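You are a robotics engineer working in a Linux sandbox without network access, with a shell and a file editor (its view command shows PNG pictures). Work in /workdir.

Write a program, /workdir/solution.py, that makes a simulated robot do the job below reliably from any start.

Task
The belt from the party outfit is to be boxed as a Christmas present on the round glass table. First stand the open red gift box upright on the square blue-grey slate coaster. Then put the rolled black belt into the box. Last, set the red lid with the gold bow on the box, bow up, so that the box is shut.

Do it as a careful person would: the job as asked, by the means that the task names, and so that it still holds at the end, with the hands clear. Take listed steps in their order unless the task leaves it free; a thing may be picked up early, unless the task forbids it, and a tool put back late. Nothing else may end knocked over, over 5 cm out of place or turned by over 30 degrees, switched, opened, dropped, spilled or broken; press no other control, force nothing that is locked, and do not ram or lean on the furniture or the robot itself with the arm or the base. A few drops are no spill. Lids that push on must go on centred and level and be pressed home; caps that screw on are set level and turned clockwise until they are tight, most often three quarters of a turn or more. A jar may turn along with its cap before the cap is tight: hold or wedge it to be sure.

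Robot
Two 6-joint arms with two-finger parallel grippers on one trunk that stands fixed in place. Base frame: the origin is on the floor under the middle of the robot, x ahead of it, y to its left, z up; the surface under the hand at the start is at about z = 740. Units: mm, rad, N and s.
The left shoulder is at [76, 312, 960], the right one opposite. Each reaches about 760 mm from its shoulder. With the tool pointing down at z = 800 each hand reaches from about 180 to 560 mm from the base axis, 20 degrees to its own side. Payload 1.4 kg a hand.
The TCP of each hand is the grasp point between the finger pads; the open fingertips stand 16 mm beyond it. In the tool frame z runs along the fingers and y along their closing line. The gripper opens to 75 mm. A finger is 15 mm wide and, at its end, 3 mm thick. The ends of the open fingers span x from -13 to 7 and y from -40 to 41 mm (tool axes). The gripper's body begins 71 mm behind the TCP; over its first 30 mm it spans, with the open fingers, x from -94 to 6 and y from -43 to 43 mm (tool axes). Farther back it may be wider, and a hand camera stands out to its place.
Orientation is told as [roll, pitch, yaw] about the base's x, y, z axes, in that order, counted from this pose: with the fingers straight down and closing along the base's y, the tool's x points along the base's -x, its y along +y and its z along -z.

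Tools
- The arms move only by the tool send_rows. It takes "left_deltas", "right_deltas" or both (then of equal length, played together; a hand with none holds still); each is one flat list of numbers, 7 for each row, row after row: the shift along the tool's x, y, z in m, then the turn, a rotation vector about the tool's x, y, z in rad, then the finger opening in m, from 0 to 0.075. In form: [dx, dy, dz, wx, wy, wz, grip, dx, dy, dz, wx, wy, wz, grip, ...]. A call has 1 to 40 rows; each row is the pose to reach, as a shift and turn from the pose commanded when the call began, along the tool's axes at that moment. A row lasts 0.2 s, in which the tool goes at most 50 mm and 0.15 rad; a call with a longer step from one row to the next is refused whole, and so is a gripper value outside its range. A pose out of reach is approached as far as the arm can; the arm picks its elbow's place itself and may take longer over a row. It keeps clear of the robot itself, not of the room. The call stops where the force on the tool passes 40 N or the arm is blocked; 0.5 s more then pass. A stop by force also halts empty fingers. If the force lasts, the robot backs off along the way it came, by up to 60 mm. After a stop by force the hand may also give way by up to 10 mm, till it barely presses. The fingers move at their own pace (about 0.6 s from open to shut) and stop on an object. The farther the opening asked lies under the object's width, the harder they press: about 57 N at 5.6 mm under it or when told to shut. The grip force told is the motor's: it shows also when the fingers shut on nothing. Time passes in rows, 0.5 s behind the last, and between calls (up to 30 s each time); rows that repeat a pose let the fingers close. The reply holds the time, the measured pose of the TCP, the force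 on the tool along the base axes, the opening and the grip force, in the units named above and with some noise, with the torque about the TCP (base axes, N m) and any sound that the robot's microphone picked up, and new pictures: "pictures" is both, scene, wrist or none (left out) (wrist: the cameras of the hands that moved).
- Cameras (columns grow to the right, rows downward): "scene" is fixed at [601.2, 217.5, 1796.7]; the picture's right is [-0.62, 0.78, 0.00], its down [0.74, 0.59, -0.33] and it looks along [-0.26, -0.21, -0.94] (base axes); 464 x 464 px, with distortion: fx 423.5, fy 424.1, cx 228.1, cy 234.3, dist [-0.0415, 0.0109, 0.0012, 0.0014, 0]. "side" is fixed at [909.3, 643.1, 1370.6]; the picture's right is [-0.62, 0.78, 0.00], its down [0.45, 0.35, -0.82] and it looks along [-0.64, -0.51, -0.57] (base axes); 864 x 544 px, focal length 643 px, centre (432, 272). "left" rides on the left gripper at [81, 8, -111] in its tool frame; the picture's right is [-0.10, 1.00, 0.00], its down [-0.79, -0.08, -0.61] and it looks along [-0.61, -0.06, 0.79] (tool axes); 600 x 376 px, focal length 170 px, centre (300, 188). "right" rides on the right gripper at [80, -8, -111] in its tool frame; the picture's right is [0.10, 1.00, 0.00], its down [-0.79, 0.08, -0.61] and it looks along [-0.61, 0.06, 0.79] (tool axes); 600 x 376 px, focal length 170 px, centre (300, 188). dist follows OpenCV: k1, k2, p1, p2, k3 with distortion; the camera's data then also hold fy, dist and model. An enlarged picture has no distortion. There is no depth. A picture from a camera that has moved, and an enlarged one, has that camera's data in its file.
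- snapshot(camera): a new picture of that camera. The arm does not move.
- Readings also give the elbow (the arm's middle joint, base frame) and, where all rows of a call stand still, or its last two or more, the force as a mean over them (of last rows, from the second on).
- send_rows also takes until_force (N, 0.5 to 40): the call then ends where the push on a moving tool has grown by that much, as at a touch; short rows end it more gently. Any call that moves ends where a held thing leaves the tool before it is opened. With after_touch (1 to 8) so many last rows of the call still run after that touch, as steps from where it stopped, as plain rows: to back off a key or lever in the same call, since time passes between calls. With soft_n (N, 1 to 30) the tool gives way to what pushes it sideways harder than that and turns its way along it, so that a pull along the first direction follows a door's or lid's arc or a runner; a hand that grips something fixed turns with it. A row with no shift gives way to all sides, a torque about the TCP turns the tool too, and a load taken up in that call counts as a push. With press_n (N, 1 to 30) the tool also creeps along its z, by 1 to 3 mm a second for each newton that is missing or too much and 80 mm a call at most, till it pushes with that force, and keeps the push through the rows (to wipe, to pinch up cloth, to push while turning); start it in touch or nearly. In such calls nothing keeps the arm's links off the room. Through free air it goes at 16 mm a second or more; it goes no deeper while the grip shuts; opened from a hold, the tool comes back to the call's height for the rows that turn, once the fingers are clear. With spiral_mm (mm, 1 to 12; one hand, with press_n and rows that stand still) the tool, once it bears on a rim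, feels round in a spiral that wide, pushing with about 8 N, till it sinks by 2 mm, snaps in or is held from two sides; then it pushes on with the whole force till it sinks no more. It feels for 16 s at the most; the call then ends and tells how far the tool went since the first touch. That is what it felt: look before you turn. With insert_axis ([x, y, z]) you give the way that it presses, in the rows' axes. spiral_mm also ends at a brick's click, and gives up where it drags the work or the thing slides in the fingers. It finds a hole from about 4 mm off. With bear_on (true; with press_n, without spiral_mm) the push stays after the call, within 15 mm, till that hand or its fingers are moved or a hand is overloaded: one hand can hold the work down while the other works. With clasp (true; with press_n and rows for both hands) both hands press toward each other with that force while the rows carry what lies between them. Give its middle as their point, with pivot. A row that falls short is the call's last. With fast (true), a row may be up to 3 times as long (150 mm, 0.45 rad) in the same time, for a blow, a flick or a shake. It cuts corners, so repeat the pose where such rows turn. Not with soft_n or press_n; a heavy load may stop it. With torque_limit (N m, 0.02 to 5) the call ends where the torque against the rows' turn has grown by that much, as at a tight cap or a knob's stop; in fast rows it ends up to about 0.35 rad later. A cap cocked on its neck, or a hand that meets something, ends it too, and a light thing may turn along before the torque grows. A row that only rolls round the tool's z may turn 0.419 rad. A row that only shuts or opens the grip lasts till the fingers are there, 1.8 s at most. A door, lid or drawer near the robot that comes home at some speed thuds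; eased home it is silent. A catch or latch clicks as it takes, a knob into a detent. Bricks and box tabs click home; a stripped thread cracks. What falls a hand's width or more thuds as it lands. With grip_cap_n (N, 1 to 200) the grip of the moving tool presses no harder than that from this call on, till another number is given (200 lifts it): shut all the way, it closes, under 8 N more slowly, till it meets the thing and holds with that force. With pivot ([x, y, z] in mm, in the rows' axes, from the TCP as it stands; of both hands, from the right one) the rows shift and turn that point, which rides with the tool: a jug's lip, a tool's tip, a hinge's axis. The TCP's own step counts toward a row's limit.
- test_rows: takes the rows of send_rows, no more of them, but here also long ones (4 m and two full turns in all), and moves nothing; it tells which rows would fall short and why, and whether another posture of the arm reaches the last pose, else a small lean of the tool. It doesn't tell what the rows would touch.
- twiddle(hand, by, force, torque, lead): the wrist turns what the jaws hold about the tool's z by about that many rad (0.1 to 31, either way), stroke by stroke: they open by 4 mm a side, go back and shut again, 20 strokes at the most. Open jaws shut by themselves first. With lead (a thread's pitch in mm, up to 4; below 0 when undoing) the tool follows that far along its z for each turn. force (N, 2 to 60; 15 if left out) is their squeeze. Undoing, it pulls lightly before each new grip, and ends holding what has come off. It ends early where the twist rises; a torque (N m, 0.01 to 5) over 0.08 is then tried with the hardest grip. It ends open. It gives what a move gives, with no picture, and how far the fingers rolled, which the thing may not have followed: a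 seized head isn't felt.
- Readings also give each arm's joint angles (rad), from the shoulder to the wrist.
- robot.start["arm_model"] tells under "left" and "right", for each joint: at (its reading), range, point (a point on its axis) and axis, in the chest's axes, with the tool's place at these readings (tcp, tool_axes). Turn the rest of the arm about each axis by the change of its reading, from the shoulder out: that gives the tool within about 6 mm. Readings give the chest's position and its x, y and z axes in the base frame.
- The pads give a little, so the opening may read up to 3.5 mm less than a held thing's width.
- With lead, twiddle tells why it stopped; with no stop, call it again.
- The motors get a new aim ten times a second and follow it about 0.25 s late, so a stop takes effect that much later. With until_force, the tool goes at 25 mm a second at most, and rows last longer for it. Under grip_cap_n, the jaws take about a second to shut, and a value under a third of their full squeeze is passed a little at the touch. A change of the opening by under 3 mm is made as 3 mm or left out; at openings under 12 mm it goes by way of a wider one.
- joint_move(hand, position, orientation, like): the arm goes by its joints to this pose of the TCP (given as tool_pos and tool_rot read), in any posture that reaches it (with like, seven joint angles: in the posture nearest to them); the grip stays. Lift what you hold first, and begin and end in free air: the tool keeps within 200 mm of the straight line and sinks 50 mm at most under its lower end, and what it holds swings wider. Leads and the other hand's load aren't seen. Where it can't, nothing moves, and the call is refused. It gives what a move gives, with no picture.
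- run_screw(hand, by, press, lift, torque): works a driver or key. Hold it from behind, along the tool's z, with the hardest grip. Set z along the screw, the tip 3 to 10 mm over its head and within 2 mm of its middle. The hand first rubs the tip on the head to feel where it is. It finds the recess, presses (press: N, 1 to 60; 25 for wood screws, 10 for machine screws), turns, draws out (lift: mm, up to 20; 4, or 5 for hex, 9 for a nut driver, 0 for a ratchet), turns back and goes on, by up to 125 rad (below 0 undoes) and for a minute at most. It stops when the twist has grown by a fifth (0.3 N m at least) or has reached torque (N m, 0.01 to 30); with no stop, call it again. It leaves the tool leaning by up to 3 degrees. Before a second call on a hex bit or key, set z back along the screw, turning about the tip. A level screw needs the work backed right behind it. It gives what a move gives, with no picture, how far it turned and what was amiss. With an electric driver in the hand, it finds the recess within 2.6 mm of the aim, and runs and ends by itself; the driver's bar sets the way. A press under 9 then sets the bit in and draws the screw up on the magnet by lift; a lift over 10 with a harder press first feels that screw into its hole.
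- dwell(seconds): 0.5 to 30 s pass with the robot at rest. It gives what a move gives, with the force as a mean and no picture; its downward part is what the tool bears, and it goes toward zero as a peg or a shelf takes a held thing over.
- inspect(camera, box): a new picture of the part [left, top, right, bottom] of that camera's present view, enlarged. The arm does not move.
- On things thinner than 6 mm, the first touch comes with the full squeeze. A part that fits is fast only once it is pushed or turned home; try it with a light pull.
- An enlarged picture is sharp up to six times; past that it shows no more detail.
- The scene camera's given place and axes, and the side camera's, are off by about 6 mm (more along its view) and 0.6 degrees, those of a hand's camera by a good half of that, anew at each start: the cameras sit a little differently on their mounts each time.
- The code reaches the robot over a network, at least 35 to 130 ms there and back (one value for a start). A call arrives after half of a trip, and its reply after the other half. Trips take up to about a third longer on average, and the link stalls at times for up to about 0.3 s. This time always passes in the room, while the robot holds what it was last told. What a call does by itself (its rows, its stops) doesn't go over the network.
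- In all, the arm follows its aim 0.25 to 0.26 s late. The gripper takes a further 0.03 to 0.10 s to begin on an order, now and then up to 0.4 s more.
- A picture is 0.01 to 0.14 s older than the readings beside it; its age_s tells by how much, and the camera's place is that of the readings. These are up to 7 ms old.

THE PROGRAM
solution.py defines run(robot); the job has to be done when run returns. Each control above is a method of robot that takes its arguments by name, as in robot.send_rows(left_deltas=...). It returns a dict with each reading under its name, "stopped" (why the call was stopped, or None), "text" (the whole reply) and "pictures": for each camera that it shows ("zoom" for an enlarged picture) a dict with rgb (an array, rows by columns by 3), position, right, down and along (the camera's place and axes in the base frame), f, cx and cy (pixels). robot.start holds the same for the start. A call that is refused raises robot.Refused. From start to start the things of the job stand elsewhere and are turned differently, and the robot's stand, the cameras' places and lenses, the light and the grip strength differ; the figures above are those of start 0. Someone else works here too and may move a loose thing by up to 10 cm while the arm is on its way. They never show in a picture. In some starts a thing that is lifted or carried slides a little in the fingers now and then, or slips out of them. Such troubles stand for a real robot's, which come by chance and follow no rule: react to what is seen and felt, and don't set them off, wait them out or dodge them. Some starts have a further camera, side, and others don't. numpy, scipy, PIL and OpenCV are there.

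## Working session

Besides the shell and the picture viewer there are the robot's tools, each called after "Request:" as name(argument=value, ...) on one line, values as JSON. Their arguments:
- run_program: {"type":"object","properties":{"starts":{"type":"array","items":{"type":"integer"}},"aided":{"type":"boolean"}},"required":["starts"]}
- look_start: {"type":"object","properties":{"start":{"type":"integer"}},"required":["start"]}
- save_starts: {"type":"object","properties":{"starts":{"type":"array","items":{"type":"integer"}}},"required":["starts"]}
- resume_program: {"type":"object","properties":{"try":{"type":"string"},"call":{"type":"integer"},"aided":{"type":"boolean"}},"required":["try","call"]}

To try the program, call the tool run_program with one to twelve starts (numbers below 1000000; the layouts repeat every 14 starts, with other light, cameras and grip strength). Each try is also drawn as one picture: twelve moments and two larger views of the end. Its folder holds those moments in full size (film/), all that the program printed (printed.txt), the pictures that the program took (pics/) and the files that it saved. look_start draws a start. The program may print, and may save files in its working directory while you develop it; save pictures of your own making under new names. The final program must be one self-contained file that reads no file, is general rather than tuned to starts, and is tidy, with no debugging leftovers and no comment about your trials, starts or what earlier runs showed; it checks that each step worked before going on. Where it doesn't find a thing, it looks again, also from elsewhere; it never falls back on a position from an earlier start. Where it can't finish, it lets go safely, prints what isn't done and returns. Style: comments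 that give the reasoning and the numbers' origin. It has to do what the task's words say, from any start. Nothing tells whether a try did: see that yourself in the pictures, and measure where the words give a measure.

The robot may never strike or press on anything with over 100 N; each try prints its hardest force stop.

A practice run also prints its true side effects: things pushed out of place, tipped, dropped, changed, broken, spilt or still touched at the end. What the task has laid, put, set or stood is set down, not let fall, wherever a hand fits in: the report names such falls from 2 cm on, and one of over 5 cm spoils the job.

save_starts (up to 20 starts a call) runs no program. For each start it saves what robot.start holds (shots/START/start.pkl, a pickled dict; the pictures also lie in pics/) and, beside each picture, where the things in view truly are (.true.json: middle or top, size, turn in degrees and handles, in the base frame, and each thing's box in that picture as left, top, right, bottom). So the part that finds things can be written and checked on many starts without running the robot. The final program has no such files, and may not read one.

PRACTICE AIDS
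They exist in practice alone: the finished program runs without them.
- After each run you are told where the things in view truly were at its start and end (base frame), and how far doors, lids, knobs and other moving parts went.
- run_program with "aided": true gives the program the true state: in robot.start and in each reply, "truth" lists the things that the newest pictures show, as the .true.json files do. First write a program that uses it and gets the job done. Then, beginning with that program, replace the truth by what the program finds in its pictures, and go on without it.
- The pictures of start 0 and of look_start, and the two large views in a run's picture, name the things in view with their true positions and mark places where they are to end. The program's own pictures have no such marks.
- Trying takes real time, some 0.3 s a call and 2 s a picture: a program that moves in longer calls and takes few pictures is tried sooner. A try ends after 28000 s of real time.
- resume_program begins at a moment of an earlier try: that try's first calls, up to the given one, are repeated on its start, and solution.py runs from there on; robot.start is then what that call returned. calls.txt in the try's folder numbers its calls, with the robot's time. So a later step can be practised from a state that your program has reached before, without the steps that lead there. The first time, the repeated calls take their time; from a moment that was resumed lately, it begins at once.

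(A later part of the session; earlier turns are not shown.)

```bash
cd /workdir && cat src/d_view.py src/e_fit.py
```

```text
# ---------------------------------------------------------------- pictures

class View:
    """A picture with its camera, whose pose is T."""

    def __init__(self, picture):
        self.rgb = np.asarray(picture["rgb"], np.float32)
        self.height, self.wide = self.rgb.shape[:2]
        axes = np.column_stack([picture[k] for k in ("right", "down", "along")])
        self.T = pose(picture["position"], Rotation.from_matrix(axes).as_matrix())
        self.f = np.array([picture["f"], picture.get("fy", picture["f"])], float)
        self.centre = np.array([picture["cx"], picture["cy"]], float)
        self.dist = picture.get("dist")
        self.blind = np.zeros((self.height, self.wide), np.uint8)

    def pixels(self, local):
        xy = local[..., :2] / np.maximum(local[..., 2:], 1.0)
        if self.dist is not None:
            k1, k2, p1, p2, k3 = self.dist
            x, y = xy[..., 0], xy[..., 1]
            r2 = np.minimum(x * x + y * y, 2.0)
            radial = 1 + r2 * (k1 + r2 * (k2 + r2 * k3))
            xy = np.stack([x * radial + 2 * p1 * x * y + p2 * (r2 + 2 * x * x),
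                           y * radial + 2 * p2 * x * y + p1 * (r2 + 2 * y * y)], -1)
        return xy * self.f + self.centre

    def project(self, points):
        return self.pixels(apply(inv(self.T), points))

    def depth(self, points):
        return (np.asarray(points) - self.T[:3, 3]) @ self.T[:3, 2]

    def inside(self, uv, border=2):
        return ((uv[..., 0] > border) & (uv[..., 0] < self.wide - border)
                & (uv[..., 1] > border) & (uv[..., 1] < self.height - border))

    def blot(self, points, radius):
        """Marks as blind what lies behind the hull of some balls: a part of the robot."""
        depth = self.depth(points)
        if depth.min() > 20:
            ring = np.exp(2j * np.pi * np.arange(8) / 8).view(float).reshape(8, 1, 2)
            uv = self.project(points) + ring * (radius * self.f[0] / depth)[:, None]
            cv2.fillConvexPoly(self.blind, cv2.convexHull(np.int32(np.clip(uv, -1e4, 1e4).reshape(-1, 2))), 1)

    def shows(self, points):
        uv = self.project(points)
        pixel = np.int32(np.clip(uv, 0, [self.wide - 1, self.height - 1]))
        return self.inside(uv) & (self.depth(points) > 25) & (self.blind[pixel[..., 1], pixel[..., 0]] == 0)

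    def sample(self, uv, image=None):
        """Picture values at uv (rows x columns x 2); pixel centres lie at half numbers."""
        uv = (uv - 0.5).astype(np.float32)
        return cv2.remap(self.rgb if image is None else image, uv[..., 0], uv[..., 1],
                         cv2.INTER_LINEAR, borderMode=cv2.BORDER_REPLICATE)


def redness(rgb):
    """About 0.6 on the red card; under 0.25 on wood, gold, white and grey."""
    return (rgb[..., 0] - rgb[..., 1]) / (rgb[..., 0] + rgb[..., 1] + 20)


# ---------------------------------------------------------------- fitting models to edges

# The things, measured in enlarged pictures (mm). Each has its origin under its middle.
TABLE = 740.0
BOX_HALF, BOX_HEIGHT, BOX_RIM, BOX_ROUND = 65.3, 97.1, 1.2, 1.2
BOX_WALL, BOX_FLOOR, BELT_HOLE, LID_DEPTH = 3.3, 4.0, 21.0, 26.0
LID_HALF, LID_HEIGHT, LID_ROUNDS, RIBBON_HALF = 69.2, 30.1, (0.85, 4.5, 2.9), 9.4
COASTER_HALF, COASTER_HEIGHT = 47.0, 4.0
BOW_TURN, BOW_HALF_LENGTH, BOW_HALF_WIDTH, BOW_TOP = 8 * DEG, 45.0, 9.2, 52.0
# The belt is a spiral that ends on its x axis; the buckle is a wire frame standing on edge.
BELT_END, BELT_PITCH, BELT_TURNS, BELT_THICK = 43.2, 5.03, 4.25, 3.3
BELT_FOOT, BELT_HEIGHT = 1.4, 35.0
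BUCKLE = np.array([[45.3, -12.0, 35.6], [77.3, 4.3, 35.6]])
BUCKLE_TURN, BUCKLE_HEIGHT, BUCKLE_WIRE = 27.0 * DEG, 34.0, 4.5

# A finger's outline as its own hand's camera sees it, from the pad's plane outward (tool
# frame): two lines on its back, two on its front edge. Triangulated from pictures.
FINGER_LINES = np.array([[[6.7, 2.99, 11.8], [6.6, 6.33, -6.5]], [[7.15, 5.26, -8.75], [6.3, 19.88, -42.56]],
                         [[-2.0, 0.19, 15.95], [-16.85, 0.01, -0.1]], [[-21.6, 0.37, -5.4], [-43.2, 1.83, -29.3]]])

SIDES = np.array([[1.0, 0, 0], [0, 1.0, 0], [-1.0, 0, 0], [0, -1.0, 0]])
STANDING = np.array([30, 30, 0.3, 0.002, 0.002, 0.3])    # what a fit may change, as sigmas:
FREE = np.array([30, 30, 30, 0.3, 0.3, 0.3])             # shift in mm, then turn in rad


class Thing:
    def __init__(self, kind, T):
        self.kind, self.T = kind, T

    @property
    def place(self):
        return self.T[:3, 3]

    def seen(self, *views):
        """The share of its edge points that the last fit found; a handful proves nothing."""
        return sum(self.found[view] for view in views) / max(sum(self.due[view] for view in views), 25)


def straight(a, b, outward, spacing=4.0, trim=3.0):
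    """Sample points along an edge, with its direction and the side away from the red."""
    length = np.linalg.norm(b - a)
    s = np.linspace(trim, length - trim, max(3, int(length / spacing)))[:, None]
    along = (b - a) / length
    return a + s * along, np.tile(along, (len(s), 1)), np.tile(outward, (len(s), 1))


def skyline(a, b, n1, n2, radius, eye):
    """The outline of the rounded edge a-b between two faces, if it is one from `eye`."""
    a, b = a - radius * (n1 + n2), b - radius * (n1 + n2)
    normal = unit(np.cross(b - a, eye - a))
    normal *= np.sign(normal @ (n1 + n2))
    if min(normal @ n1, normal @ n2) < 0:
        return []
    return [straight(a + radius * normal, b + radius * normal, normal, trim=3.0 + radius)]


def block_outline(half, height, rounds, eye):
    """Outline of a square block whose lower, upright and, if given, upper edges are rounded by `rounds`."""
    edges = []
    for n, t in zip(SIDES, np.roll(SIDES, -1, axis=0)):
        a, b = half * (n - t), half * (n + t)
        edges += skyline(b, b + height * UP, n, t, rounds[1], eye)
        edges += skyline(a, b, n, -UP, rounds[0], eye)
        for radius in rounds[2:]:
            edges += skyline(a + height * UP, b + height * UP, n, UP, radius, eye)
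    return edges


def coil(angle):
    """Points on the foot of the belt's middle line, with its direction and the way outward."""
    out = np.c_[np.cos(angle), np.sin(angle), 0 * angle]
    return out * (BELT_END + BELT_PITCH * angle[:, None] / (2 * np.pi)), np.cross(UP, out), out


def belt_edges(eye):
    """The tops of the turns, the outline of the outermost one, and the buckle's wire."""
    foot, along, out = coil(-np.arange(0.1, 2 * np.pi * BELT_TURNS - 0.2, 0.17))
    lines = [(foot + BELT_HEIGHT * UP, along, out)]
    # The strap's end and its loop bulge out near the buckle, so the outline leaves that part out.
    foot, along, out = coil(-np.arange(0.5, 2 * np.pi - 0.2, 0.06))
    foot = foot + BELT_THICK / 2 * out + BELT_FOOT * UP
    facing = np.sum((eye - foot) * out, -1) > 0
    outline = [(foot[facing], along[facing], out[facing])]
    outline += [straight(foot[k], foot[k] + (BELT_HEIGHT - BELT_FOOT) * UP, out[k], 2.5) for k in np.flatnonzero(facing[1:] != facing[:-1])]
    across, drop = about_z(BUCKLE_TURN)[:, 1], BUCKLE_HEIGHT * UP
    wires = [straight(a, b, across, 2.0, 5.0) for a, b in (BUCKLE, BUCKLE - drop, (BUCKLE[1], BUCKLE[1] - drop))]
    hidden = [behind_block(wire[0], eye, np.eye(4), [-42, -42, 0], [42, 42, BELT_HEIGHT]) for wire in wires]
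    return {"line": lines, "dark": outline, "wire": [[part[~hid] for part in wire] for wire, hid in zip(wires, hidden)]}


def box_edges(eye):
    """The red card ends at the inside of the rim, where the white lining begins. From a low
    camera the far rim is too thin to show, and the lining meets the background."""
    edges = {"red": block_outline(BOX_HALF, BOX_HEIGHT, [BOX_ROUND] * 2, eye), "step": []}
    for n, t in zip(SIDES, np.roll(SIDES, -1, axis=0)):
        outer, inner = (half * np.array([n - t, n + t]) + BOX_HEIGHT * UP for half in (BOX_HALF, BOX_HALF - BOX_RIM))
        across, above = BOX_HALF - eye @ n, eye[2] - BOX_HEIGHT
        if across < 0:
            edges["red"].append(straight(*inner, -n if above > 0 else UP))
        elif above > across:
            edges["red"] += [straight(*inner, -n), straight(*outer, n)]
        elif above > 8:
            edges["step"].append(straight(*inner, n))
    return edges


def model_edges(kind, eye):
    """Edges of a thing that show from `eye`, all in its own frame, by their look."""
    if kind == "belt":
        return belt_edges(eye)
    if kind == "finger":
        return {"dark": [straight(*line, out * SIDES[1], 1.2, 1.0) for line, out in zip(FINGER_LINES, (1, 1, -1, -1))]}
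    if kind == "coaster":
        return {"step": block_outline(COASTER_HALF, COASTER_HEIGHT, [0.5] * 3, eye)}
    if kind == "box":
        return box_edges(eye)
    edges = block_outline(LID_HALF, LID_HEIGHT, LID_ROUNDS, eye)
    # The flat ribbon runs along the lid's y axis; the bow hides its middle.
    if eye[2] > LID_HEIGHT + 20:
        edges += [straight(*np.array([[x * RIBBON_HALF, y * far, LID_HEIGHT + 0.4] for far in (24, 66)]), -x * SIDES[0])
                  for x in (-1, 1) for y in (-1, 1)]
    return {"red": edges}


def extent(kind):
    """Half width and height of the block that a thing fills."""
    return {"box": (BOX_HALF, BOX_HEIGHT), "lid": (LID_HALF, LID_HEIGHT),
            "coaster": (COASTER_HALF, COASTER_HEIGHT), "belt": (BELT_END * 0.85, BELT_HEIGHT)}[kind]


def behind_block(points, eye, T, low, high):
    """Which points are hidden from `eye` by the block low..high of frame T."""
    origin, ends = apply(inv(T), eye), apply(inv(T), points)
    ray = ends - origin
    ray = np.where(np.abs(ray) < 1e-9, 1e-9, ray)
    s1, s2 = (np.asarray(low) - origin) / ray, (np.asarray(high) - origin) / ray
    enter, leave = np.minimum(s1, s2).max(-1), np.maximum(s1, s2).min(-1)
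    return (enter < leave) & (enter < 1) & (leave > 0)


def through_opening(points, eye, box):
    inner = BOX_HALF - BOX_WALL
    return behind_block(points, eye, box.T, [-inner, -inner, BOX_HEIGHT], [inner, inner, BOX_HEIGHT + 0.1])


def unhidden(thing, points, eye, things):
    """Which of a thing's points no other thing hides from `eye`."""
    clear = np.ones(len(points), bool)
    for other in things:
        if other is not thing and other.kind in ("box", "lid", "belt"):
            half, height = extent(other.kind)
            hidden = behind_block(points, eye, other.T, [-half - 1, -half - 1, 0], [half + 1, half + 1, height + 1])
            if other.kind == "box":
                # What lies in the box shows through its opening.
                local = apply(inv(other.T), points)
                within = (np.abs(local[:, :2]).max(1) < half - BOX_WALL) & (thing.kind == "belt")
                hidden &= ~(within & through_opening(points, eye, other))
            clear &= ~hidden
    return clear


def before_red(thing, points, eye, things):
    """Which of a thing's points have red card behind them, where a red edge doesn't show."""
    backed, far = np.zeros(len(points), bool), eye + 10 * (points - eye)
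    for other in things:
        if other is not thing and other.kind in ("box", "lid"):
            half, height = extent(other.kind)
            hit = behind_block(far, eye, other.T, [-half - 2, -half - 2, -2], [half + 2, half + 2, height + 1])
            if other.kind == "box" and apply(inv(other.T), eye)[2] > height:
                hit &= ~through_opening(far, eye, other)
            backed |= hit
    return backed


def edge_samples(view, thing, things):
    """Model points that should show in the picture, for each look: in the thing's frame, as
    pixels, the edges' normals in the picture, and the pixels per mm along these."""
    eye = view.T[:3, 3]
    for look, edges in model_edges(thing.kind, apply(inv(thing.T), eye)).items():
        if not edges:
            continue
        local, along, outward = map(np.concatenate, zip(*edges))
        points = apply(thing.T, local)
        uv = view.project(points)
        tangent = unit(view.project(apply(thing.T, local + along)) - uv)
        normal = np.stack([-tangent[:, 1], tangent[:, 0]], -1)
        spread = np.sum(normal * (view.project(apply(thing.T, local + outward)) - uv), -1)
        # The tops of the belt's turns are flat strips, which a low camera sees foreshortened.
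        scale = np.abs(spread) if look == "line" else view.f[0] / np.maximum(view.depth(points), 1)
        keep = view.shows(points) & unhidden(thing, points, eye, things) & (scale > (0.8 if look in ("line", "wire") else 0))
        if look == "red":
            # The ribbon's edges lie on top of the lid, whatever is behind that.
            keep &= (local[:, 2] > extent(thing.kind)[1]) | ~before_red(thing, points, eye, things)
        if keep.sum() >= 5:
            yield look, local[keep], uv[keep], (normal * np.sign(spread)[:, None])[keep], scale[keep]


def edge_strength(look, colour):
    """How strongly each sample of some colour profiles shows an edge, in units of the least
    strength that stands out from a picture's grain. Profiles run outward."""
    def slope(values, blur, order=1):
        return ndimage.gaussian_filter1d(values, blur, axis=1, order=order)

    if look == "line":
        return -slope(np.log(colour.mean(-1) + 15), 3.6, 2) / 0.002
    if look == "wire":
        # Shiny metal may be brighter or darker than its background, but has an edge on each side.
        change, half = np.linalg.norm(slope(np.log(colour + 15), 1.5), axis=-1), int(round(BUCKLE_WIRE / 2 / 0.25))
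        return np.sqrt(np.roll(change, half, axis=1) * np.roll(change, -half, axis=1)) / 0.025
    if look == "dark":
        return slope(np.log(colour.mean(-1) + 10), 2.0) / 0.012
    if look == "step":
        return np.linalg.norm(slope(colour, 2.0), axis=-1)
    # Red minus green is linear in the pixel values, so blur does not shift its edge.
    red = redness(colour)
    inner, outer = ndimage.maximum_filter1d(red, 7, axis=1, origin=3), ndimage.minimum_filter1d(red, 7, axis=1, origin=-3)
    strength = -slope(colour[..., 0] - colour[..., 1], 1.6) / 1.5
    return np.where((inner > 0.16) & (outer < 0.33) & (inner > outer + 0.1), strength, np.minimum(strength, 0.99))


def find_edges(view, look, uv, normal, reach, scale):
    """Searches `reach` pixels to either side of each point: (the edge's offset, whether found)."""
    # Lines and wires have a known width and are sampled every 0.25 mm; edges every half pixel.
    pace = 0.25 * scale if look in ("line", "wire") else np.full(len(uv), 0.5)
    count = int(np.max(reach / pace)) + 14
    steps = pace[:, None] * np.arange(-count, count + 1)
    line = uv[:, None] + steps[..., None] * normal[:, None]
    across = normal[:, None, ::-1] * [-1, 1]
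    strength = edge_strength(look, sum(view.sample(line + k * across) for k in (-1.0, 0.0, 1.0)) / 3)
    peak = (strength >= np.roll(strength, 1, axis=1)) & (strength > np.roll(strength, -1, axis=1))
    # Among edges that are strong enough, the nearest is the likeliest.
    out = np.abs(steps) / reach[:, None]
    score = np.minimum(strength, 4 + 0.1 * strength) * peak * (out <= 1) * (1 - 0.5 * out ** 2) * view.inside(line)
    rows, best = np.arange(len(uv)), np.clip(np.argmax(score, axis=1), 1, 2 * count - 1)
    a, b, c = (strength[rows, best + k] for k in (-1, 0, 1))
    fine = np.clip(0.5 * (a - c) / np.minimum(a - 2 * b + c, -1e-6), -0.5, 0.5)
    return steps[rows, best] + pace * fine, score[rows, best] > 1


def fit(views, things, loose, reaches):
    """Moves things and cameras until the models lie on the pictures' edges.

    `loose` lists what may move, as (members, sigma): each group moves as one, about its first
    member, and sigma is what is to be expected (shifts in mm, then turns in rad). `reaches`
    are the search widths in mm, round by round. Each thing then has, per view, `due` (edge
    points that should show) and `found` (those that were found in place)."""
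    slot = {id(m): k for k, (members, _) in enumerate(loose) for m in members}
    leaders = [members[0] for members, _ in loose]
    firsts = [m.T.copy() for m in leaders]
    stiffness = np.concatenate([sigma for _, sigma in loose]) ** -2.0
    for reach_mm in reaches:
        marks = []
        for view, thing in product(views, things):
            for look, local, uv, normal, scale in edge_samples(view, thing, things):
                # The belt's turns are 5 mm apart, so a wider search would jump to the next one.
                reach = np.maximum(2.0, scale * (min(reach_mm, 2.0) if thing.kind == "belt" and look != "wire" else reach_mm))
                offset, found = find_edges(view, look, uv, normal, reach, scale)
                marks.append((view, thing, local, uv + offset[:, None] * normal, normal, found, reach, scale))
        for tighten in (1.0, 0.6, 0.4, 0.3, 0.3):
            H = np.diag(stiffness)
            drift = [[*(m.T[:3, 3] - T[:3, 3]), *turn_vector(m.T @ inv(T))] for m, T in zip(leaders, firsts)]
            g = -stiffness * np.concatenate(drift)
            for thing in things:
                thing.due, thing.found = dict.fromkeys(views, 0), dict.fromkeys(views, 0)
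            for view, thing, local, mark, normal, found, reach, scale in marks:
                points = apply(thing.T, local)
                uv = view.project(points)
                miss = np.sum((mark - uv) * normal, -1)
                noise = np.hypot(0.4, 0.25 * scale)     # px: the edge finder's and the model's
                # Errors along one edge go together, so each point counts as 3 times that noise.
                weight = found / (1 + (miss / np.maximum(noise, 0.5 * tighten * reach)) ** 2) ** 2 / (3 * noise) ** 2
                pull = np.stack([np.sum((view.project(points + 0.1 * e) - uv) * normal, -1) for e in np.eye(3)], -1) * 10
                J = np.zeros((len(points), len(loose), 6))
                for member, sign in ((thing, 1), (view, -1)):
                    if id(member) in slot:
                        k = slot[id(member)]
                        J[:, k] += sign * np.hstack([pull, np.cross(points - leaders[k].T[:3, 3], pull)])
                J = J.reshape(len(points), -1)
                H += J.T @ (weight[:, None] * J)
                g += J.T @ (weight * miss)
                thing.due[view] += len(points)
                thing.found[view] += np.sum(found & (np.abs(miss) < 2 * noise))
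            for (members, _), step in zip(loose, np.linalg.solve(H, g).reshape(-1, 6)):
                pivot = members[0].T[:3, 3]
                motion = pose(pivot + step[:3], turn(step[3:])) @ pose(-pivot)
                for m in members:
                    m.T = motion @ m.T
    return np.sqrt(np.diag(np.linalg.inv(H))).reshape(-1, 6)


def fit_best(views, things, loose, reaches, judge, movers, starts):
    """Tries `fit` from one start after the other, till `judge` gives a good share, and keeps
    the best. A start is a motion of the movers. The last try searches only narrowly, which
    can't be led astray by edges in the background."""
    firsts, tried = [(m, m.T) for members, _ in loose for m in members], []
    for motion, widths in chain(zip(starts, repeat(reaches)), [(pose(), reaches[-3:])]):
        for m in movers:
            m.T = motion @ m.T
        fit(views, things, loose, widths)
        if judge() > 0.8:
            return
        tried.append((judge(), [(m, m.T) for m, _ in firsts]))
        for m, T in firsts:
            m.T = T
    for m, T in max(tried, key=lambda t: t[0])[1]:
        m.T = T
    fit(views, things, loose, reaches[-1:])


def jog(views, things, members, frame, searches):
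    """A start for a fit: the motion of the members that lays the red things' outlines on
    red-to-other edges. Each search is a wide grid and then a fine one, and is given by how far
    it goes along and about the axes of `frame`, three of the six at most."""
    firsts, total = [m.T for m in members], pose()
    reds = {view: np.clip((redness(view.rgb) - 0.2) / 0.2, 0, 1) for view in views}
    for spans, (size, count) in product(searches, ((1.0, 7), (0.2, 3))):
        ticks = np.linspace(-1, 1, 2 * count + 1)
        grid = np.stack(np.meshgrid(*[ticks if span else [0.0] for span in spans]), -1).reshape(-1, 6)
        R, shift = Rotation.from_rotvec(size * (grid * spans)[:, 3:]).as_matrix(), size * (grid * spans)[:, None, :3]
        nearest, score = np.abs(grid).sum(1) < 1.5 / count, np.zeros(len(grid))
        for view, thing in product(views, things):
            if (view in members) == (thing in members):
                continue
            for _, local, uv, normal, _ in (s for s in edge_samples(view, thing, things) if s[0] == "red"):
                points, normal = apply(inv(frame) @ thing.T, local[::2]), normal[::2]
                points = points @ R.transpose(0, 2, 1) + shift if thing in members else (points - shift) @ R
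                moved = view.project(apply(frame, points))
                # Blurred by about one step of the grid, no edge can fall between two steps.
                blur = 1 + 0.6 * np.median(np.linalg.norm(moved[nearest] - uv[::2], axis=-1), axis=1).max()
                soft = cv2.GaussianBlur(reds[view], (0, 0), blur)
                inner, outer = moved - 1.5 * blur * normal, moved + 1.5 * blur * normal
                contrast = (view.sample(inner, soft) - view.sample(outer, soft)) * view.inside(inner) * view.inside(outer)
                score += np.maximum(contrast, -0.1).sum(1)
        best = np.argmax((np.maximum(score, 0) + 1) * (1 - 0.1 * np.sum(grid ** 2, -1)))
        total = frame @ pose(shift[best, 0], R[best]) @ inv(frame) @ total
        for m, T in zip(members, firsts):
            m.T = total @ T
    for m, T in zip(members, firsts):
        m.T = T
    return total


def belt_shifts(view, belt, reach, rise):
    """Starts for a fit, as a spiral also fits one turn off, though only half as well: no shift,
    then those up to `reach` sideways and `rise` up or down that suit the picture best."""
    yield pose()
    light = cv2.GaussianBlur(np.log(view.rgb.mean(-1) + 15), (0, 0), 1.2)
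    ticks = [np.arange(-int(far / 1.5), int(far / 1.5) + 1) * 1.5 for far in (reach, reach, rise)]
    shifts = np.stack(np.meshgrid(*ticks), -1).reshape(-1, 3)
    score = -0.02 * np.linalg.norm(shifts, axis=1)
    for look, local, _, normal, scale in edge_samples(view, belt, []):
        if look != "wire":
            uv = view.project(apply(belt.T, local[::2]) + shifts[:, None])
            step = (normal * scale[:, None])[::2] * (BELT_PITCH / 2 if look == "line" else 1.2)
            inner, middle, outer = (view.sample(uv + k * step, light) for k in (-1, 0, 1))
            contrast = middle - (inner + outer) / 2 if look == "line" else outer - inner
            score += (np.clip(contrast, -0.15, 0.15) * view.inside(uv)).sum(1)
    for _ in range(4):
        best = shifts[np.argmax(score)]
        score[np.linalg.norm(shifts - best, axis=1) < 4] = -np.inf
        yield pose(best)
```

```bash
cd /workdir && cat src/f_find.py src/g_shape.py src/h_plan.py
```

```text
# ---------------------------------------------------------------- finding things anew

class TopView:
    """A picture redrawn as seen from straight above, true to scale at one height of a frame."""

    def __init__(self, view, frame, height, x_range, y_range, cell):
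        self.frame, self.cell = frame, cell
        self.x, self.y = np.meshgrid(np.arange(*x_range, cell), np.arange(*y_range, cell))
        points = apply(frame, np.stack([self.x, self.y, np.full_like(self.x, height)], -1))
        uv = view.project(points)
        self.shown = view.shows(points)
        shrink = cell * view.f[0] / np.median(np.abs(view.depth(points)))
        self.rgb = view.sample(uv, cv2.GaussianBlur(view.rgb, (0, 0), 0.4 * shrink) if shrink > 1.5 else None)

    def grid(self, reach, yaw):
        """Coordinates in the frame of a thing turned by `yaw`, for drawing a template."""
        ticks = np.arange(-int(reach / self.cell), int(reach / self.cell) + 1) * self.cell
        x, y = np.meshgrid(ticks, ticks)
        return np.cos(yaw) * x + np.sin(yaw) * y, np.cos(yaw) * y - np.sin(yaw) * x

    def mean(self, image, template):
        """The mean of `image` under the template at each place; what isn't shown counts as 0."""
        shown = self.shown if image.ndim == 2 else self.shown[..., None]
        return cv2.filter2D((image * shown).astype(np.float32), -1, np.float32(template / np.sum(template)),
                            borderType=cv2.BORDER_CONSTANT)

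    def best(self, yaws, scores, count, apart=40.0):
        """The best places as (score, pose)."""
        scores = np.array(scores)
        score, which, found = scores.max(0), scores.argmax(0), []
        for _ in range(count):
            at = np.unravel_index(np.argmax(score), score.shape)
            found.append((score[at], self.frame @ pose([self.x[at], self.y[at], 0], about_z(yaws[which[at]]))))
            score = np.where(np.hypot(self.x - self.x[at], self.y - self.y[at]) < apart, -np.inf, score)
        return found


def band(u, v, middle, width, half_length):
    """Template of a soft-edged strip along v at u = middle."""
    return np.clip(1.5 - np.abs(u - middle) / (width / 2), 0, 1) * (np.abs(v) < half_length)


def four_sides(u, v):
    return (u, v), (v, u), (-u, v), (-v, u)


def spot_box(top, count):
    """A square of red rim round a lining that isn't red."""
    red = redness(top.rgb)
    yaws, scores = np.arange(0, 90, 3) * DEG, []
    for yaw in yaws:
        sides = [top.mean(red, band(a, b, BOX_HALF + 0.5, 4, 58)) - top.mean(red, band(a, b, BOX_HALF - 9, 6, 50))
                 for a, b in four_sides(*top.grid(100, yaw))]
        scores.append(np.sqrt(np.clip(sides, 0, 0.25)).mean(0))
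    return top.best(yaws, scores, count)


def spot_lid(top, count):
    """Four red quarters, parted by the ribbon and, for a shorter way, by the bow."""
    red = np.clip((redness(top.rgb) - 0.2) / 0.15, 0, 1)
    yaws, scores = np.arange(0, 180, 6) * DEG, []
    for yaw in yaws:
        u, v = top.grid(110, yaw)
        far = np.maximum(np.abs(u), np.abs(v))
        ribbon = (np.abs(u) < RIBBON_HALF) & (far < LID_HALF)
        scores.append(top.mean(red, (far < LID_HALF) & ~ribbon) - 0.3 * top.mean(red, ribbon & (far > 45))
                      - 0.3 * top.mean(red, (far > LID_HALF) & (far < LID_HALF + 10)))
    return top.best(yaws, scores, count)


def spot_coaster(top, count):
    """A blue-grey square that stands out on all four sides."""
    colour = np.log(top.rgb + 10)
    blue = colour[..., 2] - colour[..., 0]
    yaws, scores = np.arange(0, 90, 5) * DEG, []
    for yaw in yaws:
        u, v = top.grid(80, yaw)
        steps = []
        for a, b in four_sides(u, v):
            step = top.mean(colour, band(a, b, COASTER_HALF - 5, 5, 40)) - top.mean(colour, band(a, b, COASTER_HALF + 5, 5, 40))
            steps.append(np.clip(np.abs(step).max(-1), 0, 0.5) * (step[..., 2] - step[..., 0] > -0.05))
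        face = np.maximum(np.abs(u), np.abs(v)) < COASTER_HALF - 5
        tint = top.mean(blue, face)
        uneven = np.sqrt(np.maximum(top.mean(colour[..., 2] ** 2, face) - top.mean(colour[..., 2], face) ** 2, 0))
        scores.append(np.sqrt(steps).mean(0) + np.clip(tint, -0.3, 0.2) - uneven)
    return top.best(yaws, scores, count)


def spot_belt(top, count):
    """A dark, colourless ring whose edges all run round one middle."""
    light = np.log(top.rgb.mean(-1) + 10)
    tint = np.abs(np.log((top.rgb[..., 0] + 10) / (top.rgb[..., 2] + 10)))
    u, v = top.grid(70, 0)
    r = np.hypot(u, v)
    ring, around = (r > 24) & (r < 41), (r > 50) & (r < 64)
    gx, gy = (cv2.Sobel(light, -1, *order) / 8 for order in ((1, 0), (0, 1)))
    strength = gx ** 2 + gy ** 2 + 0.03 ** 2
    turns, angle = np.float32((r > 19) & (r < 46)), 2 * np.arctan2(v, u)
    roundness = sum(cv2.filter2D(np.float32(part / strength * top.shown), -1, np.float32(turns * wave / turns.sum()))
                    for part, wave in ((gx ** 2 - gy ** 2, np.cos(angle)), (2 * gx * gy, np.sin(angle))))
    darker = np.clip(top.mean(light, around) - top.mean(light, ring), -0.3, 0.3)
    return top.best([0.0], [roundness + 0.5 * darker - 0.3 * top.mean(tint, ring)], count)


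def centre_belt(view, T, reach):
    """Shifts T by up to `reach` onto the spiral in a close picture: (score, pose)."""
    top = TopView(view, T, BELT_HEIGHT, (-reach - 50, reach + 50), (-reach - 50, reach + 50), 0.7)
    light = np.log(top.rgb.mean(-1) + 15)
    lines = cv2.GaussianBlur(light, (0, 0), 1.0) - cv2.GaussianBlur(light, (0, 0), 3.5)
    lines = np.float32(lines / np.sqrt(cv2.GaussianBlur(lines ** 2, (0, 0), 7.0) + 0.03 ** 2) * top.shown)
    # Turning a spiral only shifts the phase of its lines, so their strength gives the middle.
    u, v = top.grid(45, 0)
    turns = (np.hypot(u, v) > 23) & (np.hypot(u, v) < 41)
    phase = 2 * np.pi * np.hypot(u, v) / BELT_PITCH - np.arctan2(v, u)
    strength = np.hypot(*(cv2.filter2D(lines, -1, np.float32(wave(phase) * turns / turns.sum())) for wave in (np.cos, np.sin)))
    return top.best([0.0], [np.where(np.hypot(top.x, top.y) <= reach, strength, 0)], 1)[0]


def aim_buckle(view, T):
    """Turns T onto the buckle, which is thin yellow metal: brighter than both its sides."""
    scale = view.f[0] / view.depth(T[:3, 3])
    metal = cv2.GaussianBlur(np.log(view.rgb[..., :2].mean(-1) + 15), (0, 0), 0.5 * scale)
    disc = cv2.getStructuringElement(cv2.MORPH_ELLIPSE, (int(5 * scale) * 2 + 1,) * 2)
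    glint = cv2.morphologyEx(metal, cv2.MORPH_TOPHAT, disc)
    wires = np.concatenate([np.linspace(*(BUCKLE - drop * UP), 16)[2:] for drop in (0, 0, BUCKLE_HEIGHT)])
    turned = [T @ pose(R=about_z(yaw)) for yaw in np.arange(0, 360, 1.5) * DEG]
    points = np.array([apply(K, wires) for K in turned])
    shine = (np.minimum(view.sample(view.project(points), glint), 0.6) * view.shows(points)).mean(1)
    return turned[np.argmax(ndimage.gaussian_filter1d(shine, 1.0, mode="wrap"))]


SPOTTERS = {"box": spot_box, "lid": spot_lid, "coaster": spot_coaster, "belt": spot_belt}


def candidates(view, kind, count, floor=TABLE):
    """Likely places of a thing standing on `floor`, anywhere within reach of the arms."""
    top = TopView(view, pose([0, 0, floor]), extent(kind)[1], (130, 930), (-480, 500), 2.5)
    return SPOTTERS[kind](top, count)


# ---------------------------------------------------------------- shapes, for keeping clear

# A finger from the side (tool x, z), measured in the hand cameras' pictures.
FINGER = [(7, 16), (-3, 16), (-46, -30), (-84, -48), (-94, -52), (-94, -70), (7, -70)]


def along(corners, spacing, closed=True):
    """Points on the lines that join the corners."""
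    corners = np.array(corners, float)
    ends = zip(corners, np.roll(corners, -1, axis=0)) if closed else zip(corners, corners[1:])
    return np.concatenate([np.linspace(a, b, 2 + int(np.linalg.norm(b - a) / spacing))[:-1] for a, b in ends] + [corners[-1:]])


def block_points(low, high, spacing):
    """Points on the twelve edges of a block."""
    (x0, y0, z0), (x1, y1, z1) = low, high
    ring = [(x0, y0), (x1, y0), (x1, y1), (x0, y1)]
    return np.concatenate([along([(*c, z) for c in ring], spacing) for z in (z0, z1)]
                          + [along([(*c, z0), (*c, z1)], spacing, False) for c in ring])


def gripper_parts(side, opening):
    """Two fingers, body, wrist, camera stick and camera, each as (points, radius)."""
    x, z = along(FINGER, 8).T
    thickness = np.interp(z, [-46, -7, 16], [22, 6.5, 3]) * np.interp(x, [-45, -10], [0.6, 1.0])
    fingers = [(np.concatenate([np.c_[x, k * (opening / 2 + t), z] for t in (0 * z, thickness)]), 0.0) for k in (-1, 1)]
    return fingers + [(block_points((-94, -43, -101), (6, 43, -70), 9), 0.0),
                      (along([(-44, 0, -115), (-44, 0, -190)], 20, False), 36.0),
                      (along([(-15, 0, -117), (84, 8 * side, -114)], 10, False), 10.0),
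                      (np.array([[84, 8 * side, -114]]), 17.0)]


def hull_points(kind):
    """Points on the outside of a thing, its underside included."""
    if kind == "belt":
        angle = np.arange(0, 360, 12) * DEG
        ring = (BELT_END + 1.5 - angle[::-1] * BELT_PITCH / (2 * np.pi))[:, None] * np.c_[np.cos(angle), np.sin(angle), 0 * angle]
        top = np.concatenate([ring, np.linspace(*(BUCKLE * [1.03, 1, 0]), 5)])
        return np.concatenate([top, top + BELT_HEIGHT * UP])
    half, height = extent(kind)
    x, y = np.meshgrid(*[np.linspace(-half, half, 7)] * 2)
    return np.concatenate([block_points((-half, -half, 0), (half, half, height), 16), np.c_[x.ravel(), y.ravel(), 0 * x.ravel()]])


def hand_balls(side, opening, kind=None, hold=None):
    """The gripper, and what it holds, as points in the tool frame and their radii."""
    parts = gripper_parts(side, opening) + ([(apply(hold, hull_points(kind)), 0.0)] if kind else [])
    return np.concatenate([p for p, _ in parts]), np.concatenate([np.full(len(p), r) for p, r in parts])


def beyond(*overs):
    """Signed distance from a shape, given how far a point lies beyond each of its bounds."""
    overs = np.array(overs)
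    return np.linalg.norm(np.maximum(overs, 0), axis=0) + np.minimum(overs.max(0), 0)


def distance(thing, points):
    """Signed distance of points from a thing."""
    p = apply(inv(thing.T), points)
    x, y, z = np.abs(p[..., 0]), np.abs(p[..., 1]), p[..., 2]
    if thing.kind == "table":
        return z
    if thing.kind == "beam":
        return beyond(x - 172, y - 410, z - 975)
    half, height = extent(thing.kind)
    if thing.kind == "belt":
        turns = beyond(np.hypot(x, y) - BELT_END - 1, BELT_HOLE - np.hypot(x, y), z - height)
        u, v, _ = np.abs(np.moveaxis((p - BUCKLE.mean(0)) @ about_z(BUCKLE_TURN), -1, 0))
        return np.minimum(turns, beyond(u - 20.5, v - 2.5, z - height - 3))
    square = beyond(x - half, y - half)
    if thing.kind == "box":
        return np.minimum(beyond(square, -square - BOX_WALL, z - height), beyond(square, z - BOX_FLOOR))
    if thing.kind == "lid":
        u, v, _ = np.abs(np.moveaxis(p @ about_z(BOW_TURN), -1, 0))
        return np.minimum(beyond(square, z - height), beyond(u - BOW_HALF_LENGTH, v - BOW_HALF_WIDTH, z - BOW_TOP))
    return beyond(square, z - height)


def clearance(T, balls, obstacles):
    """The least distance of the balls, placed at one pose or many, from the obstacles."""
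    points = balls[0] @ np.swapaxes(T[..., :3, :3], -1, -2) + T[..., None, :3, 3]
    return np.min([(distance(thing, points) - balls[1]).min(-1) for thing in obstacles], axis=0)


# The beam stands for the space round the robot's body that test_rows shows the arms to shun.
FIXTURES = [Thing("table", pose([0, 0, TABLE])), Thing("beam", pose())]

# ---------------------------------------------------------------- choosing grips and ways

# Finger openings (mm): on the way to a thing, with it held, and to let go of it.
OPEN = {"box": 44.0, "belt": 52.0, "lid": 75.0}
HELD = {"box": 3.0, "belt": 35.0, "lid": 18.0}
LOOSE = {"box": 30.0, "belt": 44.0, "lid": 50.0}
# How far the hand rises from a seat: clear of the box's rim, its inside, or the bow.
RISE = {"box": 45.0, "belt": 108.0, "lid": 45.0}
HOVER = 55.0        # this far over a grip, the fingertips are 20 to 35 mm over the thing
FINGERTIP, BELT_DEPTH = np.array([2.0, 0.0, 16.0]), 14.5
PITCHES = np.arange(15, 61, 5) * DEG

# `take` is the tool in the thing's frame before the fingers shut, `hold` after; `seat` is
# where the thing is to go.
Move = namedtuple("Move", "cost hand take hold seat")


def grips(kind):
    """All ways to hold a thing, as (take, hold, cost). Pitching the fingers forward lengthens
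    the reach, but brings the hand's camera down toward the table."""
    for pitch in PITCHES:
        awkward = ((pitch - 25 * DEG) / (45 * DEG)) ** 2
        for back in (pose(), pose(R=about_z(np.pi))):
            if kind == "box":
                # One finger inside, one outside a wall, 12 mm down. Away from the wall's
                # middle the box hangs on the pads' friction, so that is second choice.
                for wall in range(4):
                    middle = pose(R=about_z(wall * np.pi / 2)) @ pose([0, BOX_HALF - BOX_WALL / 2, BOX_HEIGHT - 12])
                    for early in (0, 12, 24):
                        T = middle @ back @ pose([-early, 0, 0], tool_axes(0, pitch))
                        yield T, T, awkward + early / 40
            elif kind == "belt":
                # The coil is wider than the fingers open, so one goes into its middle and one
                # outside, beside the buckle: only there the box has room for the outer finger.
                # The tapered finger would wedge 19 mm down; pitched farther, it slips out.
                if pitch < 31 * DEG:
                    ahead = 1.5 + BELT_DEPTH * np.tan(pitch - 21.5 * DEG)
                    tool = pose(R=about_z(np.pi / 2)) @ back @ pose([ahead, 0, 0], tool_axes(0, pitch)) @ pose(-FINGERTIP)
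                    for angle in np.array([-65, -55, -45, 25, 35, 45, 55, 65]) * DEG:
                        outer = BELT_END + 1.3 + BELT_PITCH * (angle % -(2 * np.pi)) / (2 * np.pi)
                        take, hold = (pose(R=about_z(angle)) @ pose([radius, 0, BELT_HEIGHT - BELT_DEPTH]) @ tool
                                      for radius in (OPEN["belt"] / 2 + 1.5, outer - HELD["belt"] / 2))
                        yield take, hold, 25 * awkward
            else:
                # Across the bow, the fingertips 3 mm over the lid. Taken askew, the lid turns
                # on the glass until the bow lies along the pads.
                height = LID_HEIGHT + 3 + 16 * np.cos(pitch) + 7 * np.sin(pitch)
                for early in (0, 10, 20):
                    spot = pose(R=about_z(BOW_TURN)) @ back @ pose([-early, 0, height])
                    tool = pose([-8 * np.sin(pitch), 0, 0], tool_axes(0, pitch))
                    for skew in np.arange(-40, 41, 10) * DEG:
                        yield spot @ pose(R=about_z(skew)) @ tool, spot @ tool, awkward + early / 40 + (skew / 0.6) ** 2


def strain(margin):
    """Cost of a joint margin. The hand's own error eats up to 0.2 rad of it."""
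    return np.where(margin > 0.02, (0.15 / (np.abs(margin) + 0.05)) ** 2, np.inf)


def crowding(room):
    """Cost of a clearance; under 4 mm the shapes, which are points 8 mm apart, may cross."""
    return np.where(room > 4, (9 / np.maximum(room, 1)) ** 2, np.inf)


def takes(hand, thing, others):
    """The grips that this hand can get on the thing where it stands."""
    take, hold, cost = map(np.array, zip(*grips(thing.kind)))
    at = thing.T @ take
    cost = cost + strain(np.minimum(hand.margin(at), hand.margin(raised(at, HOVER))))
    balls = hand_balls(hand.side, OPEN[thing.kind])
    for k in np.flatnonzero(np.isfinite(cost)):
        # The thing itself is tried 6 mm lower, as the fingertips are meant to come close to the lid.
        cost[k] += crowding(min(clearance(at[k], balls, others + FIXTURES), clearance(raised(at[k], 6), balls, [thing])))
    return [grip for grip in zip(take, hold, cost) if np.isfinite(grip[2])]


def moves(hand, kind, grips_had, seats, others):
    """The pairings of a grip (take, hold, cost) with a seat (pose, cost), cheapest first."""
    if not grips_had or not seats:
        return
    take, hold, cost = map(np.array, zip(*grips_had))
    seat, seat_cost = map(np.array, zip(*seats))
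    at = seat[None] @ hold[:, None]
    cost = cost[:, None] + seat_cost + strain(np.minimum(hand.margin(at), hand.margin(raised(at, RISE[kind]))))
    # Clearance at the seat is slow to work out, so it is added only once a pairing comes up.
    queue = [(cost[g, s], False, g, s) for g, s in np.argwhere(np.isfinite(cost))]
    heapq.heapify(queue)
    balls = hand_balls(hand.side, LOOSE[kind])
    while queue and np.isfinite(queue[0][0]):
        total, complete, g, s = heapq.heappop(queue)
        if complete:
            yield Move(total, hand, take[g], hold[g], seat[s])
        else:
            heapq.heappush(queue, (total + crowding(clearance(at[g, s], balls, others + FIXTURES)), True, g, s))


def route(hand, start, end, balls, obstacles):
    """Poses from start to end, as low as the obstacles allow, or None. The wrist goes round
    the arm's foot, where it stays within reach, and a level load stays level."""
    def polar(T):
        x, y, z = apply(T, WRIST_IN_TOOL) - hand.chain.base
        heading = yaw_of(T[:3, :3] @ DOWNWARD)
        return np.array([np.hypot(x, y), np.arctan2(y, x), z, wrap(heading - np.arctan2(y, x))]), pose(R=about_z(-heading)) @ T

    (a, A), (b, B) = polar(start), polar(end)
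    steps = np.linspace(0, 1, 3 + int(max(gap(start, end)[0], 200 * abs(a[3] - b[3])) / 15))
    spacing, lifts = max(gap(start, end)[0], 60) / len(steps), np.arange(0, 200, 10.0)
    least = min(0.02, hand.margin(start), hand.margin(end)) - 0.02
    ways = []
    for bulge in (0, -50, 50, -100):
        path = []
        for s in steps:
            radius, azimuth, height, heading = a + s * (b - a) + [bulge * np.sin(np.pi * s), 0, 0, 0]
            R = about_z(azimuth + heading) @ between(A, B, s)[:3, :3]
            path.append(pose(hand.chain.base + about_z(azimuth) @ [radius, 0, height] - R @ WRIST_IN_TOOL, R))
        room = np.array([clearance(raised(T, lifts), (balls[0][::2], balls[1][::2]), obstacles) for T in path])
        for wanted in (24, 16, 8):
            need = np.where(room < wanted, lifts + 10, 0).max(1)
            need = np.max(need - 1.2 * spacing * np.abs(np.subtract.outer(*[np.arange(len(steps))] * 2)), axis=1)
            lifted = raised(np.array(path), need)
            if need.max() <= lifts[-1] and hand.margin(lifted).min() > least:
                ways.append((need.max() + 0.4 * abs(bulge) + 8 * (24 - wanted), list(lifted) + [end]))
                break
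        if ways and ways[-1][0] <= 20:
            break
    return min(ways, key=lambda way: way[0])[1] if ways else None


def room_for(kind, T, others):
    """Cost of the distance between a thing at T and the others."""
    points = hull_points(kind)
    return crowding(clearance(T, (points, 0), others + FIXTURES[1:]) / 2)


def seats_on_coaster(things, hands):
    """The box may stand turned any way. The right arm has to reach into it and over it later,
    which from afar it can only do along a wall."""
    coaster = things["coaster"]
    x, y, _ = coaster.place - hands["right"].chain.base
    far = np.clip((np.hypot(x, y) - 400) / 150, 0.2, 1.5)
    others = [things[kind] for kind in ("belt", "lid") if kind in things]
    for yaw in np.arange(0, 360, 7.5) * DEG:
        T = pose([*coaster.place[:2], TABLE + COASTER_HEIGHT], about_z(np.arctan2(y, x) + yaw))
        yield T, far * np.sin(2 * yaw) ** 2 + room_for("box", T, others)


def seats_in_box(box):
    """With its buckle the belt is as long as the box is wide inside, so the buckle must point
    into a corner, and the coil lie a little off the middle toward the opposite one."""
    top = hull_points("belt")
    top = top[top[:, 2] > 0]
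    for corner in range(4):
        for turned in np.array([-6, 0, 6]) * DEG:
            for x in (-11, -8, -5):
                for y in (-11, -8, -5):
                    T = box.T @ pose(R=about_z(corner * np.pi / 2)) @ pose([x, y, BOX_FLOOR], about_z(43 * DEG + turned))
                    yield T, crowding(clearance(T, (top, 0), [box]))


def seats_aside(thing, others):
    """Free spots on the middle of the table, where both hands reach."""
    for x, y, yaw in product((370, 440, 510), range(-210, 211, 70), np.arange(0, 360, 30) * DEG):
        T = pose([x, y, TABLE], about_z(yaw))
        # The box has to find room on the coaster afterwards.
        if all(offset(T, other.T) > 150 for other in others if other.kind == "coaster"):
            yield T, np.hypot(x - 440, y) / 200 + room_for(thing.kind, T, others)


def seats_on_box(box):
    for side in range(4):
        yield box.T @ pose([0, 0, BOX_HEIGHT - LID_DEPTH], about_z(side * np.pi / 2)), 0.0


def lid_way(seat, corner):
    """The lid's poses on its way onto the box. It has 1 mm of play, less than the arm can be
    steered to, so it is hooked over one corner aslant, drawn against that corner, which
    centres the light box, and only then levelled."""
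    out = seat[:3, :3] @ about_z(np.pi / 4 + corner * np.pi / 2)[:, 0]
    hook = seat[:3, 3] + np.sqrt(2) * BOX_HALF * out
    # (tilt in degrees, height of the low corner over the rim, and how far out it is)
    for tilt, height, outward in ((9, 12, 8), (9, -10, 8), (9, -10, -3), (0, -10, -5), (0, -LID_DEPTH - 3, -3)):
        tilted = pose(hook, turn(tilt * DEG * np.cross(UP, out))) @ pose(-hook) @ seat
        yield shifted(tilted, (LID_DEPTH + height) * UP + outward * out)
```

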